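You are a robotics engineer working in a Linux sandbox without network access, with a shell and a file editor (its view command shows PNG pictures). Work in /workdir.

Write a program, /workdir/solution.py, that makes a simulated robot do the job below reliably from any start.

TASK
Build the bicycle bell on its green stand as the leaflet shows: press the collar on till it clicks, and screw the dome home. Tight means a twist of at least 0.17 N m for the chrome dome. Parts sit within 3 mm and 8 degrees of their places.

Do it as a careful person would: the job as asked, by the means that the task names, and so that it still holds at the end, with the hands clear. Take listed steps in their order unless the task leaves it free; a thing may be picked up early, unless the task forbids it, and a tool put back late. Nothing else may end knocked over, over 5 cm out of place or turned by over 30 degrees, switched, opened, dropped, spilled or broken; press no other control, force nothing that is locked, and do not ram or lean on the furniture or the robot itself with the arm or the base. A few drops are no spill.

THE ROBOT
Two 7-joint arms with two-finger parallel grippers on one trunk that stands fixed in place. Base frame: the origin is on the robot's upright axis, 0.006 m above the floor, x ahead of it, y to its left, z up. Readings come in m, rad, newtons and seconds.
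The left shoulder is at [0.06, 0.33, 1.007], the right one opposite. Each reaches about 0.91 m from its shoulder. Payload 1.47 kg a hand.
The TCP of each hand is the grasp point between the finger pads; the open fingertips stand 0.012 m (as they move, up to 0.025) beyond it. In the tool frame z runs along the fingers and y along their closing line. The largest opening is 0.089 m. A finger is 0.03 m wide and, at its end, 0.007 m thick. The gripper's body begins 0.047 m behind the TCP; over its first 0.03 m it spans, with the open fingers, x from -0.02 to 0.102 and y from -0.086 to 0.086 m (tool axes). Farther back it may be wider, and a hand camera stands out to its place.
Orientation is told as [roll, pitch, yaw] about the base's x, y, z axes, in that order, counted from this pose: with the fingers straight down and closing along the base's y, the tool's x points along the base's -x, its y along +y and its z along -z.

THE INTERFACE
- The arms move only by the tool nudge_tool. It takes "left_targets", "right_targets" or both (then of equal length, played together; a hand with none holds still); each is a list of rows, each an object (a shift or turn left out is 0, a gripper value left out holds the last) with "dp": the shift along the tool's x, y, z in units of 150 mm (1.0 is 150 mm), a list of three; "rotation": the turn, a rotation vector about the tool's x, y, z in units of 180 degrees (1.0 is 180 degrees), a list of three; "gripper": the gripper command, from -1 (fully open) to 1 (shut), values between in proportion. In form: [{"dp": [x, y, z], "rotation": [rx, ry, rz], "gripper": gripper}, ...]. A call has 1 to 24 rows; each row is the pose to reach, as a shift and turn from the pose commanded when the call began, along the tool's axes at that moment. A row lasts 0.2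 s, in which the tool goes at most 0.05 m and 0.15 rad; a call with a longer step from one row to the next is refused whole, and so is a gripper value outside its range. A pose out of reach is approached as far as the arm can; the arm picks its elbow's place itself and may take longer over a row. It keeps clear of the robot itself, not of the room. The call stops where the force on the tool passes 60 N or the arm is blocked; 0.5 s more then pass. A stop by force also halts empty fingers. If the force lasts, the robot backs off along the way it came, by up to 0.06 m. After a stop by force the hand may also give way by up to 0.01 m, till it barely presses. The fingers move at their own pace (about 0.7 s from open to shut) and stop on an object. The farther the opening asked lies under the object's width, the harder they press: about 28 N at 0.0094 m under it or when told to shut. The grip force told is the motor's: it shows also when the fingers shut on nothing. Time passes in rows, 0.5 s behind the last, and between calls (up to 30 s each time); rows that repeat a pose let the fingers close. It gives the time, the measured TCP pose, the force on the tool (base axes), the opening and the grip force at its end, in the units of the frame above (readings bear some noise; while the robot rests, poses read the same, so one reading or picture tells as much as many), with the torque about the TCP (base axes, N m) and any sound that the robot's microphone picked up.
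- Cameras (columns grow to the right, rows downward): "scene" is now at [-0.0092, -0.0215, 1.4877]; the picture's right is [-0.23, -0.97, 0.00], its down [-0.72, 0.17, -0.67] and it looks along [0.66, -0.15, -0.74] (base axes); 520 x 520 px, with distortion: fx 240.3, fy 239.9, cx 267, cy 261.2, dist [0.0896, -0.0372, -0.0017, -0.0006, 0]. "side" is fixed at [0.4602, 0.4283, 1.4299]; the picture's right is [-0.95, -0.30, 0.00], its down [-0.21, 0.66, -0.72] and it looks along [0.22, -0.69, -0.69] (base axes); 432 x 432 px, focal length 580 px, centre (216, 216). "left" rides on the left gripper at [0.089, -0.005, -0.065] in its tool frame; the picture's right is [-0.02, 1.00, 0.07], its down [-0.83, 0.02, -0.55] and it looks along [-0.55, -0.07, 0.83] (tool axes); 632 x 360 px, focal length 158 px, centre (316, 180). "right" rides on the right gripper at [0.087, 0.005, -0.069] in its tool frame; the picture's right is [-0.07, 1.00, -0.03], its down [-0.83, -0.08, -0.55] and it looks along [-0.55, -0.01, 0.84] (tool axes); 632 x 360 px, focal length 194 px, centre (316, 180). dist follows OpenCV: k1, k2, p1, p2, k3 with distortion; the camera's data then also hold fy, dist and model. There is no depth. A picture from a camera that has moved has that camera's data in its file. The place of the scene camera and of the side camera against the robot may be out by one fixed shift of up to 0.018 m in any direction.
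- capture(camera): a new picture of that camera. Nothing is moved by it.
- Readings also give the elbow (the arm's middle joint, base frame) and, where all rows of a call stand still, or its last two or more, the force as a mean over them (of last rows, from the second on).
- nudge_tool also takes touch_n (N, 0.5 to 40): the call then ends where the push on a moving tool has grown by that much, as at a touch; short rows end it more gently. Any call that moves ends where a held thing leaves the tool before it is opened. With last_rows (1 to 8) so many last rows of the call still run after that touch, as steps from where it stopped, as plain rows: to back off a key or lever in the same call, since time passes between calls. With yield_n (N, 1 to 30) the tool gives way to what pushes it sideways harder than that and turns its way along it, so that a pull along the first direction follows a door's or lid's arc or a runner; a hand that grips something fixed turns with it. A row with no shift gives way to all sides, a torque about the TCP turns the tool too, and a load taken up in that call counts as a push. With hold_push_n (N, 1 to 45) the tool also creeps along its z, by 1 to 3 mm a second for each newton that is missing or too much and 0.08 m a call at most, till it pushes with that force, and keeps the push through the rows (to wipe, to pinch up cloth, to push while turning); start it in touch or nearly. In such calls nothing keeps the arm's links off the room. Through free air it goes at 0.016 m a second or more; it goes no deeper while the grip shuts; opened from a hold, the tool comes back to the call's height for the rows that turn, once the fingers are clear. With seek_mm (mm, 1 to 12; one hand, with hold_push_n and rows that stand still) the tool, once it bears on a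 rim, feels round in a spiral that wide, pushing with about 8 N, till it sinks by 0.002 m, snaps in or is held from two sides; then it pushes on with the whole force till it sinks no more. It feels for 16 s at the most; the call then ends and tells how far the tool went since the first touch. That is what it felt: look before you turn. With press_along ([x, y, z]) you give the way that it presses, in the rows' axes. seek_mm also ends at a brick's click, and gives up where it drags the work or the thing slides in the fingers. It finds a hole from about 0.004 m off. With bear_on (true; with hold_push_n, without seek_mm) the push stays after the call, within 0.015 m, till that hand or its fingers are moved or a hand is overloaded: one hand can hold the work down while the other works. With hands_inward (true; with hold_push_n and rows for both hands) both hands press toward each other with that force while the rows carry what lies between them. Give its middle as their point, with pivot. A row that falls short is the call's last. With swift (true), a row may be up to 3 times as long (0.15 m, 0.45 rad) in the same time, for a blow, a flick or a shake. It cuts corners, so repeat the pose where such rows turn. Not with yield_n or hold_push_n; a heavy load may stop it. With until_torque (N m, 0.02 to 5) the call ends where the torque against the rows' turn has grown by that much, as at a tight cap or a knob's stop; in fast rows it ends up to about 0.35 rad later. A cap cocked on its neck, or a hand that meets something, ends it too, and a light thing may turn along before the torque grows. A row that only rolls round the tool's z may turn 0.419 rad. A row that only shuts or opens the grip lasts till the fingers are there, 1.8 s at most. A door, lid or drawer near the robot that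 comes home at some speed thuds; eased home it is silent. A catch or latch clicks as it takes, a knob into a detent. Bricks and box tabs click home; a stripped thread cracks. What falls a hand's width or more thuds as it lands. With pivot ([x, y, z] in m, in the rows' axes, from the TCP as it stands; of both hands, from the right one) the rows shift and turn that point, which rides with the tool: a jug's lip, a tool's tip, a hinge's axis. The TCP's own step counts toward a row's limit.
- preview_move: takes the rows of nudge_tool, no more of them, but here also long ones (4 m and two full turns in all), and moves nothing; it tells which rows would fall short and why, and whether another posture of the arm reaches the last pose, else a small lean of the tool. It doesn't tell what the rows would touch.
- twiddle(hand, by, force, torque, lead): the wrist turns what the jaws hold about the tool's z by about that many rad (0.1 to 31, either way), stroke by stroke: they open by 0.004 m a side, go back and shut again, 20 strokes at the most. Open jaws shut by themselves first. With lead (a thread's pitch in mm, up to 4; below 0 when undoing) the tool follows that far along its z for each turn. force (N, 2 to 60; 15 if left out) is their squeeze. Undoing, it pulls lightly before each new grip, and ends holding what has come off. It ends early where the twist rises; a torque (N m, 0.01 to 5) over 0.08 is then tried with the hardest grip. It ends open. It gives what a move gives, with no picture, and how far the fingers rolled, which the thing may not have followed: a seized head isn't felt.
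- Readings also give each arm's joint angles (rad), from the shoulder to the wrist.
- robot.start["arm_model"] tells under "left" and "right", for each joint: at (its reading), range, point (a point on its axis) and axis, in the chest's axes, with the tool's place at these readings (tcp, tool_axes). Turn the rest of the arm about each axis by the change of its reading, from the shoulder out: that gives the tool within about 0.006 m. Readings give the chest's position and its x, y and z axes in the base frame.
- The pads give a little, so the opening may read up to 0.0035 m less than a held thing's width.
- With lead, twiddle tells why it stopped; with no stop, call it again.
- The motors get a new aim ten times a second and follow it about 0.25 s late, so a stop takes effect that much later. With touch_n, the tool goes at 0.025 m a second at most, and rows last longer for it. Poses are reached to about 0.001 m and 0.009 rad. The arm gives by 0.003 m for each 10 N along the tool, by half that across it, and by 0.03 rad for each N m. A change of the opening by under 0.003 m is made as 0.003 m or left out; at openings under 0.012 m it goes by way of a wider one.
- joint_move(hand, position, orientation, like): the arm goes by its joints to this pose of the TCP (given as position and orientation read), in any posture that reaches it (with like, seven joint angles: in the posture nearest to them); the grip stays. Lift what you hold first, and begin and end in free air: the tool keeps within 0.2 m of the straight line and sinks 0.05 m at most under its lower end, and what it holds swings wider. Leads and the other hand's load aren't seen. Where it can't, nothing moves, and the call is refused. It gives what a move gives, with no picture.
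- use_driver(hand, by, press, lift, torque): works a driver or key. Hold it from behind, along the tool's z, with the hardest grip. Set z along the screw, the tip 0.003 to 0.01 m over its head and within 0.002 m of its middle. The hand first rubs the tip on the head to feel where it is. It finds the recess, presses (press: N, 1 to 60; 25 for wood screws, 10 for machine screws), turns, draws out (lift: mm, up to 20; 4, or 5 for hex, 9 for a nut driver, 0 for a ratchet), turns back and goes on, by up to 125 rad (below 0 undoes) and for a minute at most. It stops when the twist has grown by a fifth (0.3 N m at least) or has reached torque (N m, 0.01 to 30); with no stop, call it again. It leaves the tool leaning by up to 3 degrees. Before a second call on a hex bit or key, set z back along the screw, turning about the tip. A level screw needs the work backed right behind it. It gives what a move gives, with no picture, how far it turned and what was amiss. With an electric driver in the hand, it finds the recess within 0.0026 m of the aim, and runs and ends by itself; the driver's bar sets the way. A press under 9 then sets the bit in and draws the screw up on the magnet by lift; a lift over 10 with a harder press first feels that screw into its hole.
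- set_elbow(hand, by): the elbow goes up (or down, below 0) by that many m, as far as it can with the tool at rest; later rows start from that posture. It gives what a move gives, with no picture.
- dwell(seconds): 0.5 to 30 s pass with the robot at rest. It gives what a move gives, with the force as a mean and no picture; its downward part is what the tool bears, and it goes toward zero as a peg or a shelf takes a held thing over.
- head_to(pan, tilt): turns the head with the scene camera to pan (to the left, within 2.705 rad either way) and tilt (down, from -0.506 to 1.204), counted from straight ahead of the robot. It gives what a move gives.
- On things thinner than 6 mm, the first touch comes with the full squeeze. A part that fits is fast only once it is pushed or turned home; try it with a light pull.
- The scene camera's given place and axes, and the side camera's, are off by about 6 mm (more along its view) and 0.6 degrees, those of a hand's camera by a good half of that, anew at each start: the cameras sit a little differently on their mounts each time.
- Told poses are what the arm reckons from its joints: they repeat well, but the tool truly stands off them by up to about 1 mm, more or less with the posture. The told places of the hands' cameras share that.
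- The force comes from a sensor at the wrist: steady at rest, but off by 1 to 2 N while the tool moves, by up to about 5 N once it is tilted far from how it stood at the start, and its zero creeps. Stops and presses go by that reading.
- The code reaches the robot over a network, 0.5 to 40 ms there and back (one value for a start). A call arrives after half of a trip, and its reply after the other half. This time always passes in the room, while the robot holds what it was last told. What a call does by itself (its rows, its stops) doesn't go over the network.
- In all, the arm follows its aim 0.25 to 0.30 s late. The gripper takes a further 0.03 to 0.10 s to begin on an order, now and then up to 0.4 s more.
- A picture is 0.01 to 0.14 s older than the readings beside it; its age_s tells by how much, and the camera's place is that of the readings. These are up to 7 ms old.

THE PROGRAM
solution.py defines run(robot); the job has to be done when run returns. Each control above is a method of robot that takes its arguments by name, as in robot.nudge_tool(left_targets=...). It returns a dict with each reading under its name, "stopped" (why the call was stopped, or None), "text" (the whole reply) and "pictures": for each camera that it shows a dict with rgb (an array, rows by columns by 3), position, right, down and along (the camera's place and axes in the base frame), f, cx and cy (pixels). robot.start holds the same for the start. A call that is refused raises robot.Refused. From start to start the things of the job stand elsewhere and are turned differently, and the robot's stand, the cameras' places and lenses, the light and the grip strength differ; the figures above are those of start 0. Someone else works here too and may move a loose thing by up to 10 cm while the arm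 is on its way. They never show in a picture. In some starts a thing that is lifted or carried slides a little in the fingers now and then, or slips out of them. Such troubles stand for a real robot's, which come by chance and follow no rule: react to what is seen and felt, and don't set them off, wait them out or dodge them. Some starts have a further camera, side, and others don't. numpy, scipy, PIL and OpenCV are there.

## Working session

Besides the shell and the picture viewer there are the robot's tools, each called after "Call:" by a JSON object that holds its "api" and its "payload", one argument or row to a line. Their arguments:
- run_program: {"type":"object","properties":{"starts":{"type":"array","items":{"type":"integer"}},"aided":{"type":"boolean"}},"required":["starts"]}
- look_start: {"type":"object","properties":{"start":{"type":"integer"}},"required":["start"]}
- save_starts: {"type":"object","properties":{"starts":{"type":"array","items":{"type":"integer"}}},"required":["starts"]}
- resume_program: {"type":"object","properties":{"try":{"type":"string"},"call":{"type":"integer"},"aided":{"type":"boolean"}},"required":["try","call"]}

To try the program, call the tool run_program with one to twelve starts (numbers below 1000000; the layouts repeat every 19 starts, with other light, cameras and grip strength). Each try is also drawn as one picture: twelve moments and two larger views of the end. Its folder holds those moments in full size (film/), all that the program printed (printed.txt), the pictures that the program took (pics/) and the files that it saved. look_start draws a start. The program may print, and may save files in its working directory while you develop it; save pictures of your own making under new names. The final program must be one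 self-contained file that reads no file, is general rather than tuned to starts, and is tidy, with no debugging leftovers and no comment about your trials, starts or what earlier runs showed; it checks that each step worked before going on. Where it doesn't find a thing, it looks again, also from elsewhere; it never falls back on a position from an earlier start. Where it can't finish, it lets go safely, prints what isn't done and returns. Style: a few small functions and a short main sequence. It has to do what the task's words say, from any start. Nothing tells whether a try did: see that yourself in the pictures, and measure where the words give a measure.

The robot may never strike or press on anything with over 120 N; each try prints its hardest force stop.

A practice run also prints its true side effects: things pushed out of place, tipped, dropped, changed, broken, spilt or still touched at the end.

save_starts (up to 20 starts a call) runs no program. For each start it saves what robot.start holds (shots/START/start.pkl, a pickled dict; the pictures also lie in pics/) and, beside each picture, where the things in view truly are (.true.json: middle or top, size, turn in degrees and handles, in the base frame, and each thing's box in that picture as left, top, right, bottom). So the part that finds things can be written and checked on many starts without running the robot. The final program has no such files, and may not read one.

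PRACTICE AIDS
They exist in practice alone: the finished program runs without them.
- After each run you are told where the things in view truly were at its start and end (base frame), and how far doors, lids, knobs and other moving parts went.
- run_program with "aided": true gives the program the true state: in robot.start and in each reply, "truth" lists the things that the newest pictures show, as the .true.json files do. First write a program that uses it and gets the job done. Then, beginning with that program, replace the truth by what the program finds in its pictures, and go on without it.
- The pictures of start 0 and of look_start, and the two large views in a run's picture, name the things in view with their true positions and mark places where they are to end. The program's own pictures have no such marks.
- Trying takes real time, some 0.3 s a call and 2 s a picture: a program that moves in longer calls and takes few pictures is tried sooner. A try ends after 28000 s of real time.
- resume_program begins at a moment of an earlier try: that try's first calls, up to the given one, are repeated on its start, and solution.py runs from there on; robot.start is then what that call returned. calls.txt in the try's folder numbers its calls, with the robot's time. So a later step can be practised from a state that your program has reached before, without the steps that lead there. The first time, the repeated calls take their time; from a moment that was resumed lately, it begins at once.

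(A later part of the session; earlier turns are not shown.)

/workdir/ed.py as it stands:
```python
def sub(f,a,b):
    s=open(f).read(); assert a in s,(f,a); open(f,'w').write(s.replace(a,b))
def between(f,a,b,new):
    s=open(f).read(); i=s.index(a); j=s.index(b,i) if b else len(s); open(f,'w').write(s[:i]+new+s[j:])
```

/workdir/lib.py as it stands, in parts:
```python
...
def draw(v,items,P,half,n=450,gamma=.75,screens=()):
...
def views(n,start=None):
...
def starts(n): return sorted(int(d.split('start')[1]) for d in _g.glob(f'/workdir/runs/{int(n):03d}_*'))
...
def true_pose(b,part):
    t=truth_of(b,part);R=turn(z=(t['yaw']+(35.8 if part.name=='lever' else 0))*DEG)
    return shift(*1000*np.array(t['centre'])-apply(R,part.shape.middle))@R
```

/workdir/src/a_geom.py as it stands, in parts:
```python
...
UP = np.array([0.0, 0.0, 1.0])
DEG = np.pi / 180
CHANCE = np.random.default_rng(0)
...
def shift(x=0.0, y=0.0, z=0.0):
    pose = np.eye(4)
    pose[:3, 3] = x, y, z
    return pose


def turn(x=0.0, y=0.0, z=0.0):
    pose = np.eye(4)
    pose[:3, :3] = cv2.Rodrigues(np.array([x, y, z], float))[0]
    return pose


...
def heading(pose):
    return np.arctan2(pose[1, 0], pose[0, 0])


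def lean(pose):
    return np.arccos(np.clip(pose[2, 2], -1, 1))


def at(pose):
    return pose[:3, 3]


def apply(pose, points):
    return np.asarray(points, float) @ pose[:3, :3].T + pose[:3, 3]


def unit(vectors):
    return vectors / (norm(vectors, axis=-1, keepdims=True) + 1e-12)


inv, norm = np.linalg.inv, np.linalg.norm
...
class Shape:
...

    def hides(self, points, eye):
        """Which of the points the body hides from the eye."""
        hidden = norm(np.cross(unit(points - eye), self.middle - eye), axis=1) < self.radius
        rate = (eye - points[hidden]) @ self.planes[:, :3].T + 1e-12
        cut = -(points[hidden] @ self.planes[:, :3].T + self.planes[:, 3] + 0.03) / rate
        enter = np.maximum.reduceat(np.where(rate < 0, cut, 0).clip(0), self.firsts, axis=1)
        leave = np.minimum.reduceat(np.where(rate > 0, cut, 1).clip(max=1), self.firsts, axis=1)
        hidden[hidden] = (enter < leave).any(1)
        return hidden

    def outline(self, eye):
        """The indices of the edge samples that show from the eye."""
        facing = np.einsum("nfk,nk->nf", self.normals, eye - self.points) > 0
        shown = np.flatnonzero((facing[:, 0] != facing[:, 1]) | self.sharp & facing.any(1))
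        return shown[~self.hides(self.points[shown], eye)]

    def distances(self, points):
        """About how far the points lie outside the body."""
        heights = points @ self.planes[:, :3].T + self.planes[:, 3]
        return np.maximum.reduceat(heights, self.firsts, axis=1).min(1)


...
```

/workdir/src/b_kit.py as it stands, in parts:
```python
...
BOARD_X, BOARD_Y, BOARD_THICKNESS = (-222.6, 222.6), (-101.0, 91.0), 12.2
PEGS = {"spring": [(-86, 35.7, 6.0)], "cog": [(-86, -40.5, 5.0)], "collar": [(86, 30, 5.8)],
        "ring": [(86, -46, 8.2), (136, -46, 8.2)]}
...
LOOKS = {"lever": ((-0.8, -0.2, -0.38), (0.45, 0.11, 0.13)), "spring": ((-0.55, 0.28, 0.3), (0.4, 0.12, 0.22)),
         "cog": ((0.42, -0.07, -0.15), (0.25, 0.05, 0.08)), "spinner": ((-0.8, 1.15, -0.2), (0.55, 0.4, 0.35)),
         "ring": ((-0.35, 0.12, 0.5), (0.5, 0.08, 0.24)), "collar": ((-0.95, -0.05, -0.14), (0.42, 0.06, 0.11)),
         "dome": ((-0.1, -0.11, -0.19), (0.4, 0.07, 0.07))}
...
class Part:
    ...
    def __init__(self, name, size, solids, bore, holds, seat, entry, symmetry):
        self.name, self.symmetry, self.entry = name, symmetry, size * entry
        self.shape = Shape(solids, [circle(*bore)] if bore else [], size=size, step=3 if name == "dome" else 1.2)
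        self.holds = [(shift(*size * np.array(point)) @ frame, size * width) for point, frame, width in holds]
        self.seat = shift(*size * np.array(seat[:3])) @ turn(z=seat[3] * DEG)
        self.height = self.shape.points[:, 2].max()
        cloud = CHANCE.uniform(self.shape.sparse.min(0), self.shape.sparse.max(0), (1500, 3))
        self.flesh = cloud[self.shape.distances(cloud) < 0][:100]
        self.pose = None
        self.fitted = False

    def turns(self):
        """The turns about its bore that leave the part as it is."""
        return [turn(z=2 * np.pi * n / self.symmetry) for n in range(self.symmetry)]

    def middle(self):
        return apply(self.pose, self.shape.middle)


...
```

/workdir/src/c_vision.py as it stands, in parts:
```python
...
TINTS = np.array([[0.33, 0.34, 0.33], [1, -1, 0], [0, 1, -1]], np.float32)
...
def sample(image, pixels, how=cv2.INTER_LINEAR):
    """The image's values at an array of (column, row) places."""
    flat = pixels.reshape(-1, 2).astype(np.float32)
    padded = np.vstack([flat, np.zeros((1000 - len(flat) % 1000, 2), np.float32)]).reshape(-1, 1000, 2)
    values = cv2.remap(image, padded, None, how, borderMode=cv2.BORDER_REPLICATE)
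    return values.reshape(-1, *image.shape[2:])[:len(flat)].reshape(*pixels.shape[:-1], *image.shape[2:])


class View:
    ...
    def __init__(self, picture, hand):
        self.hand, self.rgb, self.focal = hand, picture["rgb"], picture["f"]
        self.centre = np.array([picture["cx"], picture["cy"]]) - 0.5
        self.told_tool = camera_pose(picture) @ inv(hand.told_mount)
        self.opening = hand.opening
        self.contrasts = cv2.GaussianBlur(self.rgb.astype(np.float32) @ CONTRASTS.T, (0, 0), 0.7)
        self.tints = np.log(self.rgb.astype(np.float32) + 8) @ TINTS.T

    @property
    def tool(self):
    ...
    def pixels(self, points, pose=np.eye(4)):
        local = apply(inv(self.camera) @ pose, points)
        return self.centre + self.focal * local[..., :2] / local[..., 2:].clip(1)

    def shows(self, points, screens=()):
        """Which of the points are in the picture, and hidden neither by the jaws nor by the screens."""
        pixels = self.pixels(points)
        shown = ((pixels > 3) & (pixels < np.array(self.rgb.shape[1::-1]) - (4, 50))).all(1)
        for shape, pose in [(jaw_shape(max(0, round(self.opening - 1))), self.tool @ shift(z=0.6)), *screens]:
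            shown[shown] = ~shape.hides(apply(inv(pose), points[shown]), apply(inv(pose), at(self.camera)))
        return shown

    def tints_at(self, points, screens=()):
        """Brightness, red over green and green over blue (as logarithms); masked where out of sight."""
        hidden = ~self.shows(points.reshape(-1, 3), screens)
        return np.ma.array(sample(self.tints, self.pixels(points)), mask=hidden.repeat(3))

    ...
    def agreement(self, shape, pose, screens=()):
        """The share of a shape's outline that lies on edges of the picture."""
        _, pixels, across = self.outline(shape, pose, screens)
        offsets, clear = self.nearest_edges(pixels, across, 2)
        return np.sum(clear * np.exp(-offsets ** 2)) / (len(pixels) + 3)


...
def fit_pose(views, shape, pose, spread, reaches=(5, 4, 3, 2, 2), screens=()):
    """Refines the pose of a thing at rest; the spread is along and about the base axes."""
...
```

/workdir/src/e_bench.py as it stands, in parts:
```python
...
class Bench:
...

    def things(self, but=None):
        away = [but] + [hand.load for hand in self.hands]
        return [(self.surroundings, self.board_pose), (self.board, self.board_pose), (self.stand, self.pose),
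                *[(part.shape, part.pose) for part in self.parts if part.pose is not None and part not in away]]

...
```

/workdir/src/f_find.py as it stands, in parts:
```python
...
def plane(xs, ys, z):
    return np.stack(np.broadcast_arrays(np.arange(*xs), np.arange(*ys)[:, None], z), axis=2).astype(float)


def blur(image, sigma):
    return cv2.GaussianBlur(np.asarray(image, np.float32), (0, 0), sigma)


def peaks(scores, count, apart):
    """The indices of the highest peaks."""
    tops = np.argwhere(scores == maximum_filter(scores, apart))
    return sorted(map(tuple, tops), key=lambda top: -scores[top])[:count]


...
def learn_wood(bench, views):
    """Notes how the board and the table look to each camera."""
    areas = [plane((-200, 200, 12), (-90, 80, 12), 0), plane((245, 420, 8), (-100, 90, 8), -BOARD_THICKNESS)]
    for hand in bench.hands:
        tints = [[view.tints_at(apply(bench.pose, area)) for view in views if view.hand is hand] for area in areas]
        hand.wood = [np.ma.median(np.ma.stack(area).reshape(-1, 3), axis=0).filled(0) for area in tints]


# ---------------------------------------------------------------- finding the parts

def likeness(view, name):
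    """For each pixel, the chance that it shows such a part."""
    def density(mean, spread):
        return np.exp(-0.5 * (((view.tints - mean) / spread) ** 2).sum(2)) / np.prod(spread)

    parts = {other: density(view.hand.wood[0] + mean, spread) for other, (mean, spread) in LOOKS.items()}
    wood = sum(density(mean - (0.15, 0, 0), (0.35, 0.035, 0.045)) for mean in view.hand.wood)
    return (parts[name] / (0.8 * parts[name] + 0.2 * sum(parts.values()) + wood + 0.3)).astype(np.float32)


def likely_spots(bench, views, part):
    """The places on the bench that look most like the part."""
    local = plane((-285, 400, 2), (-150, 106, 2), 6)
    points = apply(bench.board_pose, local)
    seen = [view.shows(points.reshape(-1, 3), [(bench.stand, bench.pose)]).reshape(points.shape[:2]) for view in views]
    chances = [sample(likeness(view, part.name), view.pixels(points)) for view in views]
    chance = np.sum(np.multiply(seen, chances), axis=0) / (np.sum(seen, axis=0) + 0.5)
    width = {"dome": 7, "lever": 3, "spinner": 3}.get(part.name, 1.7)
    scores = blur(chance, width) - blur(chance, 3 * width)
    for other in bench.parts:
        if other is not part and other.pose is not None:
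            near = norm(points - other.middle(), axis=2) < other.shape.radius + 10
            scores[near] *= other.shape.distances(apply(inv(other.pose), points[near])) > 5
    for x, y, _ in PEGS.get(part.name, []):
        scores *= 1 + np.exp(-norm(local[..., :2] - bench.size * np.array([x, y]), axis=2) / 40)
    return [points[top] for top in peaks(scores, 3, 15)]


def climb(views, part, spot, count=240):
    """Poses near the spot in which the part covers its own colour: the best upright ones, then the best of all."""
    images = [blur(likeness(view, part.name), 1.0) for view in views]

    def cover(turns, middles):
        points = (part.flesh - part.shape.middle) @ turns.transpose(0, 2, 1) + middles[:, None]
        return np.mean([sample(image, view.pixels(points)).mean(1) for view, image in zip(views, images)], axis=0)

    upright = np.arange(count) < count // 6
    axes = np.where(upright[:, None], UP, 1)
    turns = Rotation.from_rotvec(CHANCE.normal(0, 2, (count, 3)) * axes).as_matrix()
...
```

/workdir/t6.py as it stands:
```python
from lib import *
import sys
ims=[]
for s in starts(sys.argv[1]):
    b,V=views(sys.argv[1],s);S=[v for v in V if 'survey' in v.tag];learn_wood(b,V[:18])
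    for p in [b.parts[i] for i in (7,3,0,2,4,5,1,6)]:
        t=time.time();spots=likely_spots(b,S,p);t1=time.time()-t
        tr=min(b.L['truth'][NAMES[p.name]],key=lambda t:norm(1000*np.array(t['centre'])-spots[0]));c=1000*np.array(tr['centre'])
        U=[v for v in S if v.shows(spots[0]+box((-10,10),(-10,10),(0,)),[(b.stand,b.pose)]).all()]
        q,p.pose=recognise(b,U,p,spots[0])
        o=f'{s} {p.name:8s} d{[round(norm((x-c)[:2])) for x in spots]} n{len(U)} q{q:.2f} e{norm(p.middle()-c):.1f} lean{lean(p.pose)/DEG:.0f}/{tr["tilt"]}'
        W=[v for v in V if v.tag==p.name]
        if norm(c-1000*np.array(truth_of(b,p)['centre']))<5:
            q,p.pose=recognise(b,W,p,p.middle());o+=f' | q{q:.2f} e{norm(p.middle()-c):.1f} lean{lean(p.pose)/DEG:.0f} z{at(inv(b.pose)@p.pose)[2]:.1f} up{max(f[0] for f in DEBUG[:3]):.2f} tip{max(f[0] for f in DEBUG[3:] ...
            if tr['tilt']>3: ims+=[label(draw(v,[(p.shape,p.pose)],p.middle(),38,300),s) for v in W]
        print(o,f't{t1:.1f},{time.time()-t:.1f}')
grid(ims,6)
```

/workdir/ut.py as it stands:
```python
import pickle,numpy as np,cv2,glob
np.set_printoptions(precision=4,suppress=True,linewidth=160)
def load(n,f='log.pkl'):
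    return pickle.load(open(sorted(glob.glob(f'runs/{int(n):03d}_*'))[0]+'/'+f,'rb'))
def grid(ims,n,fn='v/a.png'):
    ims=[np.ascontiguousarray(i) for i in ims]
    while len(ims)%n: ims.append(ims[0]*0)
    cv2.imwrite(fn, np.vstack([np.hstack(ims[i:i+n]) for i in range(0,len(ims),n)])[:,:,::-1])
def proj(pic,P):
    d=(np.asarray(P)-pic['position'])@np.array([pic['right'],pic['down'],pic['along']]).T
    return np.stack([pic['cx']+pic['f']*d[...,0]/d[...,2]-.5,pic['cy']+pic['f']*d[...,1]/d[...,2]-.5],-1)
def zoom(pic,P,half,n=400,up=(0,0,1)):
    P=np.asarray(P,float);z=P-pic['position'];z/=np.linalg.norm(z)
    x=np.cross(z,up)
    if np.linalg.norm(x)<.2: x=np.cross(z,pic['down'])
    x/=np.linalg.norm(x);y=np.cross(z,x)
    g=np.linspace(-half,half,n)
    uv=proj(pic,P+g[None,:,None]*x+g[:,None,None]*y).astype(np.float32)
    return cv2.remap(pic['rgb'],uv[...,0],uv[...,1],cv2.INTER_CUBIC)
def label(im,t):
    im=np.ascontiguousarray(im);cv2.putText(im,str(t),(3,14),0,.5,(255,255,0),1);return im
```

View /workdir/start0/pics/000_side.png

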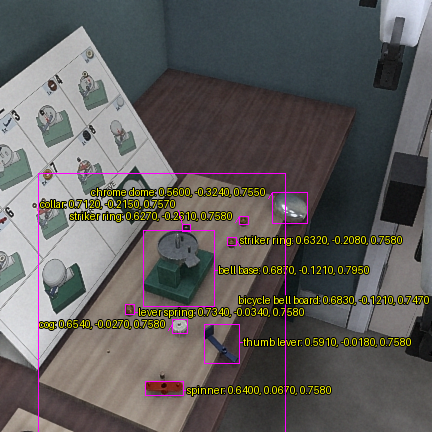

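```bash
cd /workdir && time python3 t6.py 15
```

```text
1 dome     d[4, 141, 430] n4 q0.45 e2.3 lean0/0 | q0.47 e2.5 lean0 z-13.7 up0.47 tip0.20 t0.7,2.2
1 spinner  d[7, 201, 223] n4 q0.68 e0.7 lean0/0 | q0.75 e0.8 lean0 z-11.6 up0.75 tip0.67 t0.6,2.4
1 lever    d[16, 441, 318] n5 q0.58 e2.4 lean90/90 | q0.64 e2.6 lean91 z4.1 up0.20 tip0.64 t0.6,3.0
1 cog      d[1, 144, 169] n4 q0.57 e1.4 lean0/0 | q0.45 e1.6 lean0 z4.4 up0.45 tip0.33 t0.7,2.5
1 ring     d[1, 48, 188] n4 q0.59 e1.9 lean0/0 | q0.58 e1.2 lean0 z8.6 up0.58 tip0.35 t0.7,2.3
1 ring     d[2, 231, 39] n4 q0.65 e1.9 lean0/0 t0.6,1.5
1 spring   d[1, 182, 121] n4 q0.60 e1.1 lean0/0 | q0.57 e1.7 lean0 z-0.8 up0.57 tip0.47 t0.6,2.2
1 collar   d[2, 80, 65] n4 q0.52 e1.5 lean0/0 | q0.70 e1.2 lean0 z0.4 up0.70 tip0.41 t0.6,2.3
3 dome     d[7, 159, 292] n3 q0.43 e5.7 lean0/19 | q0.40 e5.9 lean0 z-7.8 up0.40 tip0.17 t0.6,2.0
3 spinner  d[6, 152, 274] n4 q0.51 e0.4 lean86/90 | q0.65 e0.6 lean90 z-5.3 up0.22 tip0.65 t0.6,2.3
3 lever    d[22, 614, 212] n3 q0.66 e3.3 lean0/0 | q0.61 e3.4 lean0 z0.3 up0.61 tip0.55 t0.5,2.0
3 cog      d[1, 124, 455] n4 q0.50 e0.7 lean0/0 | q0.45 e1.0 lean0 z5.4 up0.45 tip0.34 t0.5,2.1
3 ring     d[1, 51, 187] n4 q0.59 e1.6 lean0/0 | q0.56 e0.5 lean0 z8.9 up0.56 tip0.37 t0.6,2.0
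3 ring     d[2, 233, 39] n3 q0.65 e1.1 lean159/0 t0.5,1.1
3 spring   d[1, 150, 230] n4 q0.58 e1.0 lean0/0 | q0.44 e6.3 lean0 z0.3 up0.44 tip0.33 t0.5,2.1
3 collar   d[1, 47, 356] n4 q0.66 e1.4 lean0/0 | q0.63 e1.0 lean0 z6.1 up0.63 tip0.58 t0.6,2.3
5 dome     d[12, 514, 335] n4 q0.50 e1.1 lean0/0 | q0.41 e2.7 lean0 z-2.2 up0.41 tip0.23 t0.6,2.0
5 spinner  d[6, 116, 61] n3 q0.79 e1.9 lean0/0 | q0.73 e1.1 lean0 z-0.1 up0.73 tip0.66 t0.5,2.0
5 lever    d[20, 622, 657] n3 q0.63 e2.8 lean23/22 | q0.65 e2.6 lean23 z-6.2 up0.44 tip0.65 t0.6,2.1
5 cog      d[2, 429, 186] n4 q0.61 e0.9 lean0/0 | q0.41 e3.4 lean0 z2.7 up0.41 tip0.37 t0.6,2.2
5 ring     d[3, 53, 243] n4 q0.62 e1.3 lean0/0 | q0.59 e1.5 lean0 z9.1 up0.59 tip0.43 t0.6,2.1
5 ring     d[1, 39, 295] n4 q0.61 e0.8 lean0/0 t0.6,1.5
5 spring   d[1, 110, 167] n5 q0.54 e3.9 lean0/0 | q0.50 e7.7 lean0 z-1.1 up0.50 tip0.41 t0.5,2.5
5 collar   d[1, 44, 65] n4 q0.63 e0.2 lean0/0 | q0.65 e0.4 lean0 z6.2 up0.65 tip0.58 t0.6,2.4
6 dome     d[6, 260, 314] n4 q0.49 e1.4 lean0/0 | q0.30 e3.3 lean0 z-1.9 up0.30 tip0.23 t0.6,2.2
6 spinner  d[2, 68, 126] n4 q0.71 e1.0 lean0/0 | q0.67 e0.9 lean0 z-0.4 up0.67 tip0.48 t0.6,2.6
6 lever    d[14, 335, 121] n4 q0.40 e2.1 lean78/90 | q0.58 e2.7 lean90 z5.5 up0.28 tip0.58 t0.6,2.6
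6 cog      d[1, 421, 379] n4 q0.55 e1.2 lean0/0 | q0.34 e0.8 lean0 z4.6 up0.34 tip0.24 t0.6,2.4
6 ring     d[1, 47, 231] n3 q0.52 e1.7 lean0/0 t0.6,1.3
6 ring     d[0, 277, 180] n4 q0.55 e1.0 lean0/0 | q0.58 e1.1 lean0 z8.3 up0.58 tip0.37 t0.6,2.2
6 spring   d[2, 451, 76] n4 q0.52 e5.4 lean0/0 | q0.55 e1.0 lean0 z5.1 up0.55 tip0.45 t0.6,2.3
6 collar   d[1, 135, 48] n4 q0.61 e0.8 lean0/0 | q0.68 e0.6 lean0 z0.5 up0.68 tip0.42 t0.6,2.3
11 dome     d[4, 567, 488] n3 q0.32 e1.3 lean0/0 | q0.18 e21.1 lean0 z-33.2 up0.18 tip0.16 t0.6,1.9
11 spinner  d[3, 198, 484] n2 q0.40 e1.8 lean94/90 | q0.59 e2.0 lean98 z-3.0 up0.19 tip0.59 t0.6,2.0
11 lever    d[17, 454, 559] n3 q0.67 e2.8 lean0/0 | q0.65 e2.8 lean0 z-0.1 up0.65 tip0.61 t0.6,2.2
11 cog      d[1, 147, 150] n4 q0.54 e0.5 lean0/0 | q0.52 e1.0 lean0 z4.5 up0.52 tip0.43 t0.6,2.4
11 ring     d[1, 51, 188] n2 q0.64 e0.5 lean0/0 | q0.56 e0.5 lean0 z8.3 up0.56 tip0.37 t0.6,1.8
11 ring     d[1, 40, 235] n4 q0.57 e0.6 lean0/0 t0.6,1.5
11 spring   d[1, 202, 253] n3 q0.53 e3.3 lean0/0 | q0.44 e8.6 lean0 z-2.4 up0.44 tip0.33 t0.6,2.1
11 collar   d[1, 186, 45] n4 q0.72 e0.6 lean0/0 | q0.65 e0.4 lean0 z6.2 up0.65 tip0.46 t0.6,2.5
16 dome     d[3, 419, 501] n5 q0.54 e1.5 lean0/0 | q0.25 e22.2 lean0 z-21.0 up0.25 tip0.20 t0.7,2.5
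16 spinner  d[8, 133, 305] n3 q0.68 e0.5 lean0/0 | q0.35 e6.1 lean0 z0.0 up0.35 tip0.30 t0.6,2.2
16 lever    d[276, 16, 427] n5 q0.14 e268.5 lean69/90 | q0.00 e265.9 lean0 z-4.8 up0.00 tip0.00 t0.6,2.7
16 cog      d[1, 300, 144] n3 q0.56 e1.0 lean0/0 | q0.59 e1.5 lean0 z4.6 up0.59 tip0.30 t0.6,2.0
16 ring     d[0, 50, 371] n4 q0.52 e1.3 lean0/0 | q0.37 e4.5 lean0 z3.7 up0.37 tip0.34 t0.6,2.2
16 ring     d[0, 60, 418] n4 q0.54 e1.5 lean0/0 t0.6,1.5
16 spring   d[1, 181, 110] n3 q0.54 e6.9 lean0/0 | q0.43 e9.0 lean0 z-2.0 up0.43 tip0.40 t0.6,2.1
16 collar   d[0, 45, 153] n4 q0.64 e1.0 lean0/0 | q0.45 e3.8 lean0 z2.4 up0.45 tip0.37 t0.6,2.4
17 dome     d[3, 169, 360] n3 q0.42 e5.7 lean0/14 | q0.39 e5.1 lean0 z-8.1 up0.39 tip0.22 t0.6,2.0
17 spinner  d[5, 156, 298] n3 q0.51 e0.3 lean120/123 | q0.44 e3.9 lean99 z-5.5 up0.20 tip0.44 t0.6,2.1
17 lever    d[16, 346, 299] n4 q0.58 e3.7 lean0/0 | q0.63 e1.9 lean0 z1.0 up0.63 tip0.56 t0.6,2.5
17 cog      d[1, 386, 181] n3 q0.55 e1.0 lean0/0 | q0.42 e1.4 lean0 z4.5 up0.42 tip0.31 t0.6,2.1
17 ring     d[1, 48, 175] n4 q0.58 e0.8 lean0/0 | q0.62 e0.8 lean0 z8.4 up0.62 tip0.41 t0.6,2.2
17 ring     d[1, 57, 218] n4 q0.54 e0.5 lean0/0 t0.6,1.5
17 spring   d[2, 150, 102] n4 q0.45 e2.3 lean0/0 | q0.45 e6.9 lean0 z-0.2 up0.45 tip0.38 t0.6,2.2
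17 collar   d[0, 347, 162] n4 q0.56 e0.6 lean0/0 | q0.61 e1.3 lean0 z-0.3 up0.61 tip0.44 t0.5,2.2
real	2m4.335s
user	2m27.952s
sys	0m2.733s
```

```bash
cd /workdir && mkdir -p old && mv x4.py x5.py old/ && cat > t7.py <<'E'
from lib import *
ims=[]
for s,n in ((11,'dome'),(16,'dome'),(3,'dome'),(17,'dome'),(16,'spinner'),(16,'spring'),(5,'spring'),(17,'spinner')):
    b,V=views(15,s);p=[p for p in b.parts if p.name==n][0];T=true_pose(b,p)
    for v in V:
        if v.tag==n:
            P=apply(T,p.shape.middle);d=at(v.camera)-P
            ims.append(label(draw(v,[],P,p.shape.radius*1.5+5,250),f'{s} d{norm(d):.0f} el{np.degrees(np.arcsin(unit(d)[2])):.0f} az{np.degrees(np.arctan2(d[1],d[0])):.0f}'))
grid(ims,6)
E
python3 t7.py
```

```text
(no output)
```

View /workdir/v/a.png

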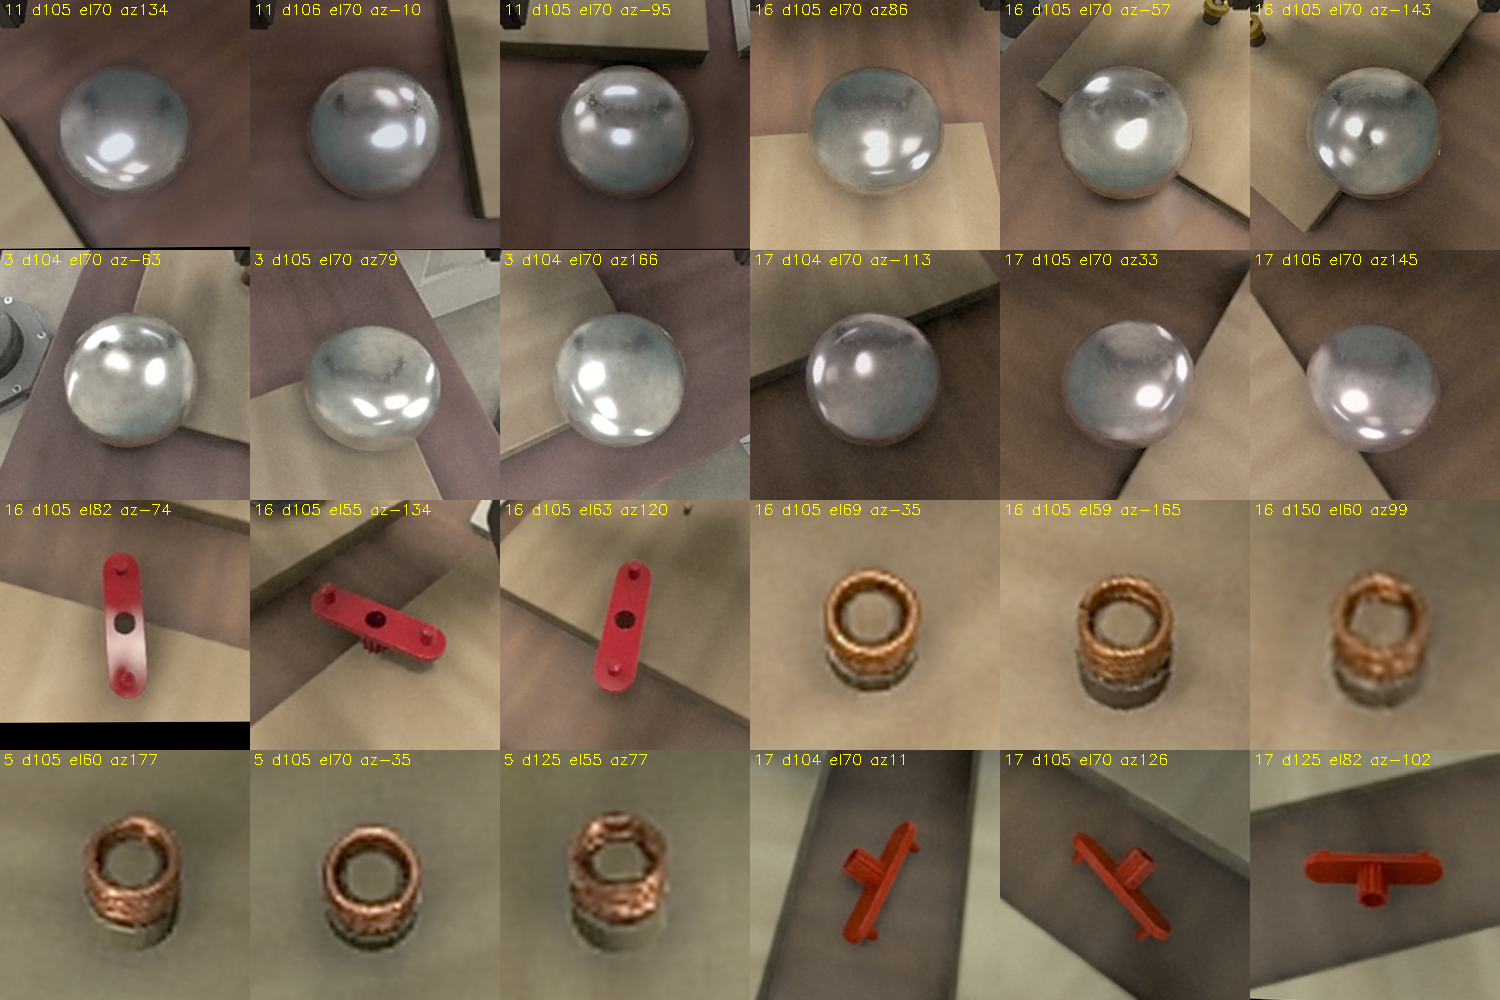

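```bash
cd /workdir && cat > e1.py <<'E'
from ed import *
between('src/a_geom.py','    def hides(self','    def outline(self','''    def exits(self, points, eye):
        """At what share of the way from each point to the eye the body is left; 0 if it is not in the way."""
        near = norm(np.cross(unit(points - eye), self.middle - eye), axis=1) < self.radius
        rate = (eye - points[near]) @ self.planes[:, :3].T + 1e-12
        cut = -(points[near] @ self.planes[:, :3].T + self.planes[:, 3] + 0.03) / rate
        enter = np.maximum.reduceat(np.where(rate < 0, cut, 0).clip(0), self.firsts, axis=1)
        leave = np.minimum.reduceat(np.where(rate > 0, cut, 1).clip(max=1), self.firsts, axis=1)
        shares = np.zeros(len(points))
        shares[near] = (leave * (enter < leave)).max(1)
        return shares

    def hides(self, points, eye):
        return self.exits(points, eye) > 0

''')
between('src/f_find.py','# ---------------------------------------------------------------- finding the parts',None,'''# ---------------------------------------------------------------- finding the parts

class Ground:
    """The heights of the table, the boards and the stand, where a part may lie."""

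    def __init__(self, bench):
        self.origin = bench.board_pose @ shift(-320, -150, -bench.size * BOARD_THICKNESS)
        self.points = apply(self.origin, plane((0, 740, 2), (0, 270, 2), 0))
        flat, far = self.points.reshape(-1, 3), 1e7
        flat[:, 2] += far * np.max([shape.exits(apply(inv(pose), flat), far * UP) for shape, pose in bench.supports()], 0)

    def under(self, points):
        cells = (apply(inv(self.origin), points)[..., :2] / 2).round().astype(int)
        return self.points[cells[..., 1].clip(0, len(self.points) - 1), cells[..., 0].clip(0, len(self.points[0]) - 1), 2]


def likeness(view, name):
    """For each pixel, the chance that it shows such a part."""
    def density(mean, spread):
        return np.exp(-0.5 * (((view.tints - mean) / spread) ** 2).sum(2)) / np.prod(spread)

    if not view.likeness:
        parts = {other: density(view.hand.wood[0] + mean, spread) for other, (mean, spread) in LOOKS.items()}
        wood = sum(density(mean - (0.15, 0, 0), (0.35, 0.035, 0.045)) for mean in view.hand.wood)
        rest = 0.2 * sum(parts.values()) + wood + 0.3
        view.likeness = {other: blur(share / (0.8 * share + rest), 0.8) for other, share in parts.items()}
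    return view.likeness[name]


def colour_cover(views, part, poses):
    """For each pose, how far the pictures have the part's colour where it would be."""
    points = part.flesh @ poses[:, :3, :3].transpose(0, 2, 1) + poses[:, None, :3, 3]
    return np.mean([sample(likeness(view, part.name), view.pixels(points)).mean(1) for view in views], axis=0)


def likely_spots(bench, views, part):
    """The places on the bench that look most like the part."""
    points = bench.ground.points + 6 * UP
    seen = [view.shows(points.reshape(-1, 3), [(bench.stand, bench.pose)]).reshape(points.shape[:2]) for view in views]
    chances = [sample(likeness(view, part.name), view.pixels(points)) for view in views]
    chance = np.sum(np.multiply(seen, chances), axis=0) / (np.sum(seen, axis=0) + 0.5)
    width = {"dome": 7, "lever": 3, "spinner": 3}.get(part.name, 1.7)
    scores = blur(chance, width) - blur(chance, 3 * width)
    for other in bench.parts:
        if other is not part and other.pose is not None:
            near = norm(points - other.middle(), axis=2) < other.shape.radius + 10
            scores[near] *= other.shape.distances(apply(inv(other.pose), points[near])) > 5
    for peg in bench.pegs(part):
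        scores *= 1 + np.exp(-norm(points - at(peg), axis=2) / 40)
    return [points[top] for top in peaks(scores, 4, 15)]


def climb(bench, views, part, spot, tipping, count):
    """Resting poses near the spot in which the part covers its own colour, the best first."""
    skin = part.shape.sparse - part.shape.middle
    skin = skin[skin[:, 2] < skin[:, 2].min() + 1] if tipping < 0.5 else skin

    def settle(turns, middles):
        points = skin @ turns.transpose(0, 2, 1) + middles[:, None]
        heights = middles[:, 2] + (bench.ground.under(points) - points[..., 2]).max(1)
        poses = np.tile(np.eye(4), (count, 1, 1))
        poses[:, :3, :3] = turns
        poses[:, :3, 3] = np.c_[middles[:, :2], heights] - turns @ part.shape.middle
        return poses, colour_cover(views, part, poses) - 0.004 * heights

    def spin(angle):
        return Rotation.from_rotvec(CHANCE.normal(0, angle, (count, 3)) * (tipping, tipping, 1)).as_matrix()

    poses, scores = settle(spin(2), spot + CHANCE.normal(0, 4, (count, 3)))
    for step in np.geomspace(1, 0.08, 90):
        middles = poses[:, :3, :3] @ part.shape.middle + poses[:, :3, 3] + CHANCE.normal(0, 5 * step, (count, 3))
        new_poses, new_scores = settle(spin(0.5 * step) @ poses[:, :3, :3], middles)
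        better = new_scores > scores
        poses[better], scores[better] = new_poses[better], new_scores[better]
    return poses[np.argsort(-scores)]


def distinct(part, poses, count):
    """The first poses that differ from each other."""
    kept = []
    for pose in poses:
        if len(kept) < count and all(np.trace((inv(other) @ pose @ same)[:3, :3]) < 2.9
                                     for other in kept for same in part.turns):
            kept.append(pose)
    return kept


def match(views, part, pose, screens):
    """How well the pictures show the part at this pose (0 to 1)."""
    edges = np.mean([view.agreement(part.shape, pose, screens) for view in views])
    return edges * np.sqrt(colour_cover(views, part, pose[None])[0])


def recognise(bench, views, part, spot):
    """How well the part is seen near the spot, and its pose."""
    screens = bench.things(part)[1:]

    def judge(pose, spread, favour):
        pose = fit_pose(views, part.shape, pose, spread, screens=screens)
        return favour * match(views, part, pose, screens), pose

    upright = [*climb(bench, views, part, spot, 0, 30)[:6:2], *[peg for peg in bench.pegs(part) if norm(at(peg) - spot) < 20]]
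    tipped = distinct(part, climb(bench, views, part, spot, 0.1, 40), 2)
    if part.name != "dome":
        tipped += distinct(part, climb(bench, views, part, spot, 1, 200), 10)
    tipped += [part.pose] * (part.pose is not None)
    found = [judge(pose, [2, 2, 0.1, 0.001, 0.001, 10], 1.15) for pose in upright]
    DEBUG[:] = [max(found, key=lambda one: one[0])]
    found += [judge(pose, [2, 2, 1, 10, 10, 10], 1) for pose in tipped]
    DEBUG.append(max(found[len(upright):], key=lambda one: one[0]))
    return max(found, key=lambda one: one[0])
DEBUG = []
''')
sub('src/c_vision.py',"        self.tints = np.log(self.rgb.astype(np.float32) + 8) @ TINTS.T\n","        self.tints = np.log(self.rgb.astype(np.float32) + 8) @ TINTS.T\n        self.likeness = {}\n")
sub('src/b_kit.py','''    def turns(self):
        """The turns about its bore that leave the part as it is."""
        return [turn(z=2 * np.pi * n / self.symmetry) for n in range(self.symmetry)]

''','')
sub('src/b_kit.py',"        self.pose = None\n","        self.turns = [turn(z=2 * np.pi * n / symmetry) for n in range(symmetry)]\n        self.pose = None\n")
sub('src/e_bench.py','''    def things(self, but=None):''','''    def supports(self):
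        return [(self.board, self.board_pose), (self.stand, self.pose)]

    def pegs(self, part):
        return [self.board_pose @ shift(*self.size * np.array(peg)) for peg in PEGS.get(part.name, [])]

    def things(self, but=None):''')
sub('t6.py',"learn_wood(b,V[:18])","learn_wood(b,V[:18]);b.ground=Ground(b)")
sub('t6.py',"up{max(f[0] for f in DEBUG[:3]):.2f} tip{max(f[0] for f in DEBUG[3:]):.2f}","up{DEBUG[0][0]:.2f} tip{DEBUG[1][0]:.2f}@{lean(DEBUG[1][1])/DEG:.0f}")
E
python3 e1.py && time python3 t6.py 15
```

```text
1 dome     d[11, 261, 140, 423] n4 q0.45 e2.3 lean0/0 | q0.53 e0.8 lean0 z-11.9 up0.53 tip0.49@3 t0.6,1.1
1 spinner  d[2, 202, 236, 164] n4 q0.70 e0.6 lean0/0 | q0.76 e0.9 lean0 z-11.8 up0.76 tip0.67@1 t0.3,2.0
1 lever    d[128, 158, 23, 86] n3 q0.13 e126.0 lean59/90 | q0.26 e155.6 lean32 z8.0 up0.22 tip0.26@32 t0.3,2.1
1 cog      d[2, 266, 237, 162] n4 q0.59 e1.5 lean0/0 | q0.44 e1.3 lean0 z4.8 up0.44 tip0.41@10 t0.3,2.0
1 ring     d[1, 49, 188, 235] n4 q0.60 e1.5 lean0/0 | q0.56 e1.3 lean0 z8.0 up0.56 tip0.52@6 t0.3,1.9
1 ring     d[2, 232, 284, 421] n4 q0.65 e1.6 lean0/0 t0.3,1.1
1 spring   d[2, 188, 241, 205] n4 q0.62 e0.9 lean0/0 | q0.55 e1.1 lean0 z-0.0 up0.55 tip0.50@2 t0.3,2.0
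1 collar   d[3, 428, 236, 194] n4 q0.54 e1.7 lean0/0 | q0.71 e1.4 lean0 z-0.0 up0.71 tip0.63@3 t0.3,1.9
3 dome     d[229, 3, 192, 121] n2 q0.32 e236.1 lean23/19 | q0.00 e236.5 lean0 z62.7 up0.00 tip0.00@11 t0.5,1.0
3 spinner  d[2, 290, 152, 155] n4 q0.51 e0.3 lean86/90 | q0.65 e0.6 lean90 z-5.3 up0.20 tip0.65@90 t0.2,2.0
3 lever    d[624, 176, 235, 251] n2 q0.29 e649.5 lean0/0 | q0.00 e634.9 lean0 z-12.1 up0.00 tip0.00@0 t0.2,1.4
3 cog      d[0, 190, 160, 158] n4 q0.55 e0.9 lean0/0 | q0.47 e1.1 lean0 z5.0 up0.47 tip0.41@1 t0.2,1.8
3 ring     d[1, 50, 186, 378] n4 q0.60 e1.0 lean0/0 | q0.57 e0.9 lean0 z8.1 up0.57 tip0.50@4 t0.2,1.7
3 ring     d[1, 232, 427, 421] n3 q0.65 e0.6 lean0/0 t0.2,0.9
3 spring   d[0, 192, 192, 154] n4 q0.60 e0.8 lean0/0 | q0.55 e0.9 lean0 z5.9 up0.55 tip0.49@1 t0.2,1.8
3 collar   d[1, 407, 65, 47] n4 q0.67 e1.4 lean0/0 | q0.63 e1.2 lean0 z5.8 up0.63 tip0.56@0 t0.2,1.8
5 dome     d[222, 14, 350, 540] n2 q0.41 e228.5 lean12/0 | q0.00 e251.3 lean0 z64.0 up0.00 tip0.00@6 t0.5,1.0
5 spinner  d[6, 115, 68, 164] n3 q0.76 e1.2 lean0/0 | q0.75 e1.0 lean0 z-0.0 up0.75 tip0.65@1 t0.2,1.7
5 lever    d[278, 276, 208, 214] n3 q0.16 e260.8 lean28/22 | q0.11 e270.8 lean66 z2.7 up0.09 tip0.11@66 t0.3,1.8
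5 cog      d[3, 302, 222, 222] n4 q0.63 e0.9 lean0/0 | q0.56 e0.9 lean0 z5.0 up0.56 tip0.49@2 t0.2,1.8
5 ring     d[2, 54, 368, 355] n4 q0.63 e1.3 lean0/0 | q0.56 e1.4 lean0 z8.3 up0.56 tip0.52@6 t0.3,1.8
5 ring     d[2, 418, 407, 403] n4 q0.62 e0.2 lean0/0 t0.2,1.0
5 spring   d[2, 179, 177, 185] n5 q0.60 e1.2 lean0/0 | q0.57 e0.9 lean0 z6.1 up0.57 tip0.50@1 t0.3,2.0
5 collar   d[2, 410, 413, 40] n4 q0.64 e0.6 lean0/0 | q0.66 e0.6 lean0 z5.9 up0.66 tip0.59@2 t0.3,1.9
6 dome     d[185, 7, 260, 328] n2 q0.35 e195.4 lean19/0 | q0.00 e182.7 lean22 z53.7 up0.00 tip0.00@22 t0.5,0.9
6 spinner  d[4, 69, 115, 100] n4 q0.72 e0.4 lean0/0 | q0.68 e0.9 lean0 z-0.1 up0.68 tip0.60@0 t0.2,2.0
6 lever    d[72, 114, 130, 97] n3 q0.27 e87.6 lean0/90 | q0.15 e88.5 lean9 z17.4 up0.14 tip0.15@9 t0.2,2.0
6 cog      d[1, 103, 280, 268] n4 q0.57 e0.8 lean0/0 | q0.35 e0.8 lean0 z4.7 up0.35 tip0.31@5 t0.2,1.8
6 ring     d[2, 48, 242, 223] n3 q0.51 e0.4 lean0/0 t0.2,0.8
6 ring     d[1, 289, 179, 59] n4 q0.57 e0.6 lean0/0 | q0.56 e1.0 lean0 z7.7 up0.56 tip0.51@5 t0.2,1.7
6 spring   d[2, 463, 61, 430] n4 q0.53 e6.0 lean0/0 | q0.54 e0.8 lean0 z5.6 up0.54 tip0.46@15 t0.2,1.7
6 collar   d[1, 416, 105, 106] n4 q0.63 e0.4 lean0/0 | q0.70 e0.4 lean0 z-0.0 up0.70 tip0.61@0 t0.2,1.8
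11 dome     d[5, 272, 594, 487] n3 q0.32 e1.1 lean0/0 | q0.37 e0.4 lean0 z-12.4 up0.37 tip0.34@4 t0.5,1.0
11 spinner  d[4, 199, 76, 152] n2 q0.67 e0.6 lean92/90 | q0.59 e1.8 lean96 z-3.6 up0.25 tip0.59@96 t0.2,1.5
11 lever    d[18, 579, 212, 198] n3 q0.69 e2.5 lean0/0 | q0.68 e2.8 lean0 z-0.0 up0.68 tip0.61@0 t0.3,1.8
11 cog      d[1, 204, 344, 70] n4 q0.56 e0.5 lean0/0 | q0.49 e0.8 lean0 z5.0 up0.49 tip0.44@2 t0.2,1.8
11 ring     d[0, 50, 364, 188] n2 q0.63 e0.5 lean0/0 | q0.56 e0.5 lean0 z8.3 up0.56 tip0.49@1 t0.3,1.4
11 ring     d[1, 415, 39, 236] n4 q0.59 e0.6 lean0/0 t0.3,1.0
11 spring   d[1, 231, 190, 187] n3 q0.58 e0.8 lean0/0 | q0.52 e0.8 lean0 z6.1 up0.52 tip0.46@175 t0.3,1.6
11 collar   d[1, 408, 409, 161] n4 q0.73 e0.7 lean0/0 | q0.66 e0.7 lean0 z5.9 up0.66 tip0.58@1 t0.2,1.8
16 dome     d[6, 227, 445, 504] n5 q0.56 e1.5 lean0/0 | q0.47 e0.8 lean0 z-0.0 up0.47 tip0.38@3 t0.5,1.0
16 spinner  d[7, 132, 79, 139] n3 q0.72 e0.6 lean0/0 | q0.70 e0.6 lean0 z-0.1 up0.70 tip0.61@1 t0.2,1.7
numpy/_core/fromnumeric.py:3860: RuntimeWarning: Mean of empty slice.
  return _methods._mean(a, axis=axis, dtype=dtype,
numpy/_core/_methods.py:144: RuntimeWarning: invalid value encountered in scalar divide
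  ret = ret.dtype.type(ret / rcount)
Traceback (most recent call last):
  File "/workdir/t6.py", line 10, in <module>
    q,p.pose=recognise(b,U,p,spots[0])
             ~~~~~~~~~^^^^^^^^^^^^^^^^
  File "/workdir/src/f_find.py", line 174, in recognise
    found = [judge(pose, [2, 2, 0.1, 0.001, 0.001, 10], 1.15) for pose in upright]
             ~~~~~^^^^^^^^^^^^^^^^^^^^^^^^^^^^^^^^^^^^^^^^^^^
  File "/workdir/src/f_find.py", line 166, in judge
    pose = fit_pose(views, part.shape, pose, spread, screens=screens)
  File "/workdir/src/c_vision.py", line 124, in fit_pose
    return place(fit([(view, shape, screens) for view in views], place, spread, reaches))[0]
                 ~~~^^^^^^^^^^^^^^^^^^^^^^^^^^^^^^^^^^^^^^^^^^^^^^^^^^^^^^^^^^^^^^^^^^^^
  File "/workdir/src/c_vision.py", line 107, in fit
    miss, step = misses(state), np.zeros(len(state))
                 ~~~~~~^^^^^^^
  File "/workdir/src/c_vision.py", line 104, in misses
    return np.concatenate([((view.pixels(points, pose) - edges) * across).sum(1)
           ~~~~~~~~~~~~~~^^^^^^^^^^^^^^^^^^^^^^^^^^^^^^^^^^^^^^^^^^^^^^^^^^^^^^^
ValueError: need at least one array to concatenate

real	1m10.311s
user	1m24.663s
sys	0m1.414s
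```

```bash
cd /workdir && python3 - <<'E'
import json,glob,collections
c=collections.Counter()
for s in range(19):
    names=set()
    for f in glob.glob(f'shots/{s}/**/*.true.json',recursive=True):
        d=json.load(open(f)); d=d if isinstance(d,list) else d.get('things',d)
        names|={t['name'] for t in d}
    c.update(names)
print(c)
E
cat t4.py; grep -n "preview" *.py | cut -c1-200 | head
```

```text
Counter({'thumb lever': 19, 'chrome dome': 19, 'cog': 19, 'spinner': 19, 'black lock nut': 19, 'lever spring': 19, 'striker ring': 18, 'bell base': 18, 'lock washer': 16, 'collar': 15, 'bicycle bell board': 15, 'hub cone': 15, 'snap ring': 11, 'driver': 6, 'hub sprocket': 5, 'ball cage': 2})
from lib import *
ims=[]
for s in starts(15):
    b,V=views(15,s);S=[v for v in V if 'survey' in v.tag]
    P=apply(b.pose,plane((-310,340,1),(-160,115,1),8))
    M=np.ma.stack([v.tints_at(P,[(b.stand,b.pose)]) for v in S])
    B=apply(b.pose,plane((-200,200,8),(-90,80,8),0))
    ref=np.array([np.ma.median(v.tints_at(B,[(b.stand,b.pose)]).reshape(-1,3),axis=0) for v in S]);print(s,ref.round(2).tolist())
    m=np.ma.median(M-ref[:,None,None],axis=0).filled(0)+[4.9,.12,.35]
    im=(np.exp(m@inv(TINTS).T)-8).clip(0,255).astype(np.uint8)[::-1]
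    ims.append(label(cv2.resize(im,None,fx=1.4,fy=1.4),s))
grid(ims,2)
```

```bash
cd /workdir && cat > t4.py <<'E'
from lib import *
ims=[]
for s in starts(15):
    b,V=views(15,s);S=[v for v in V if 'survey' in v.tag]
    P=apply(b.pose,plane((-520,480,1.3),(-220,200,1.3),-4))
    M=np.ma.stack([v.tints_at(P,[(b.stand,b.pose)]) for v in S])
    B=apply(b.pose,plane((-200,200,8),(-90,80,8),0))
    ref=np.array([np.ma.median(v.tints_at(B,[(b.stand,b.pose)]).reshape(-1,3),axis=0) for v in S])
    m=np.ma.median(M-ref[:,None,None],axis=0).filled(0)+[4.9,.12,.35]
    im=np.ascontiguousarray((np.exp(m@inv(TINTS).T)-8).clip(0,255).astype(np.uint8)[::-1])
    for x in (-270,): im[::4,int((x+520)/1.3)]=(0,255,255)
    for y in (-150,106): im[-int((y+220)/1.3),::4]=(0,255,255)
    ims.append(label(im,f'{s} k{b.size:.2f} yaw{heading(b.pose)/DEG:.0f}'))
grid(ims,2)
E
python3 t4.py
```

```text
(no output)
```

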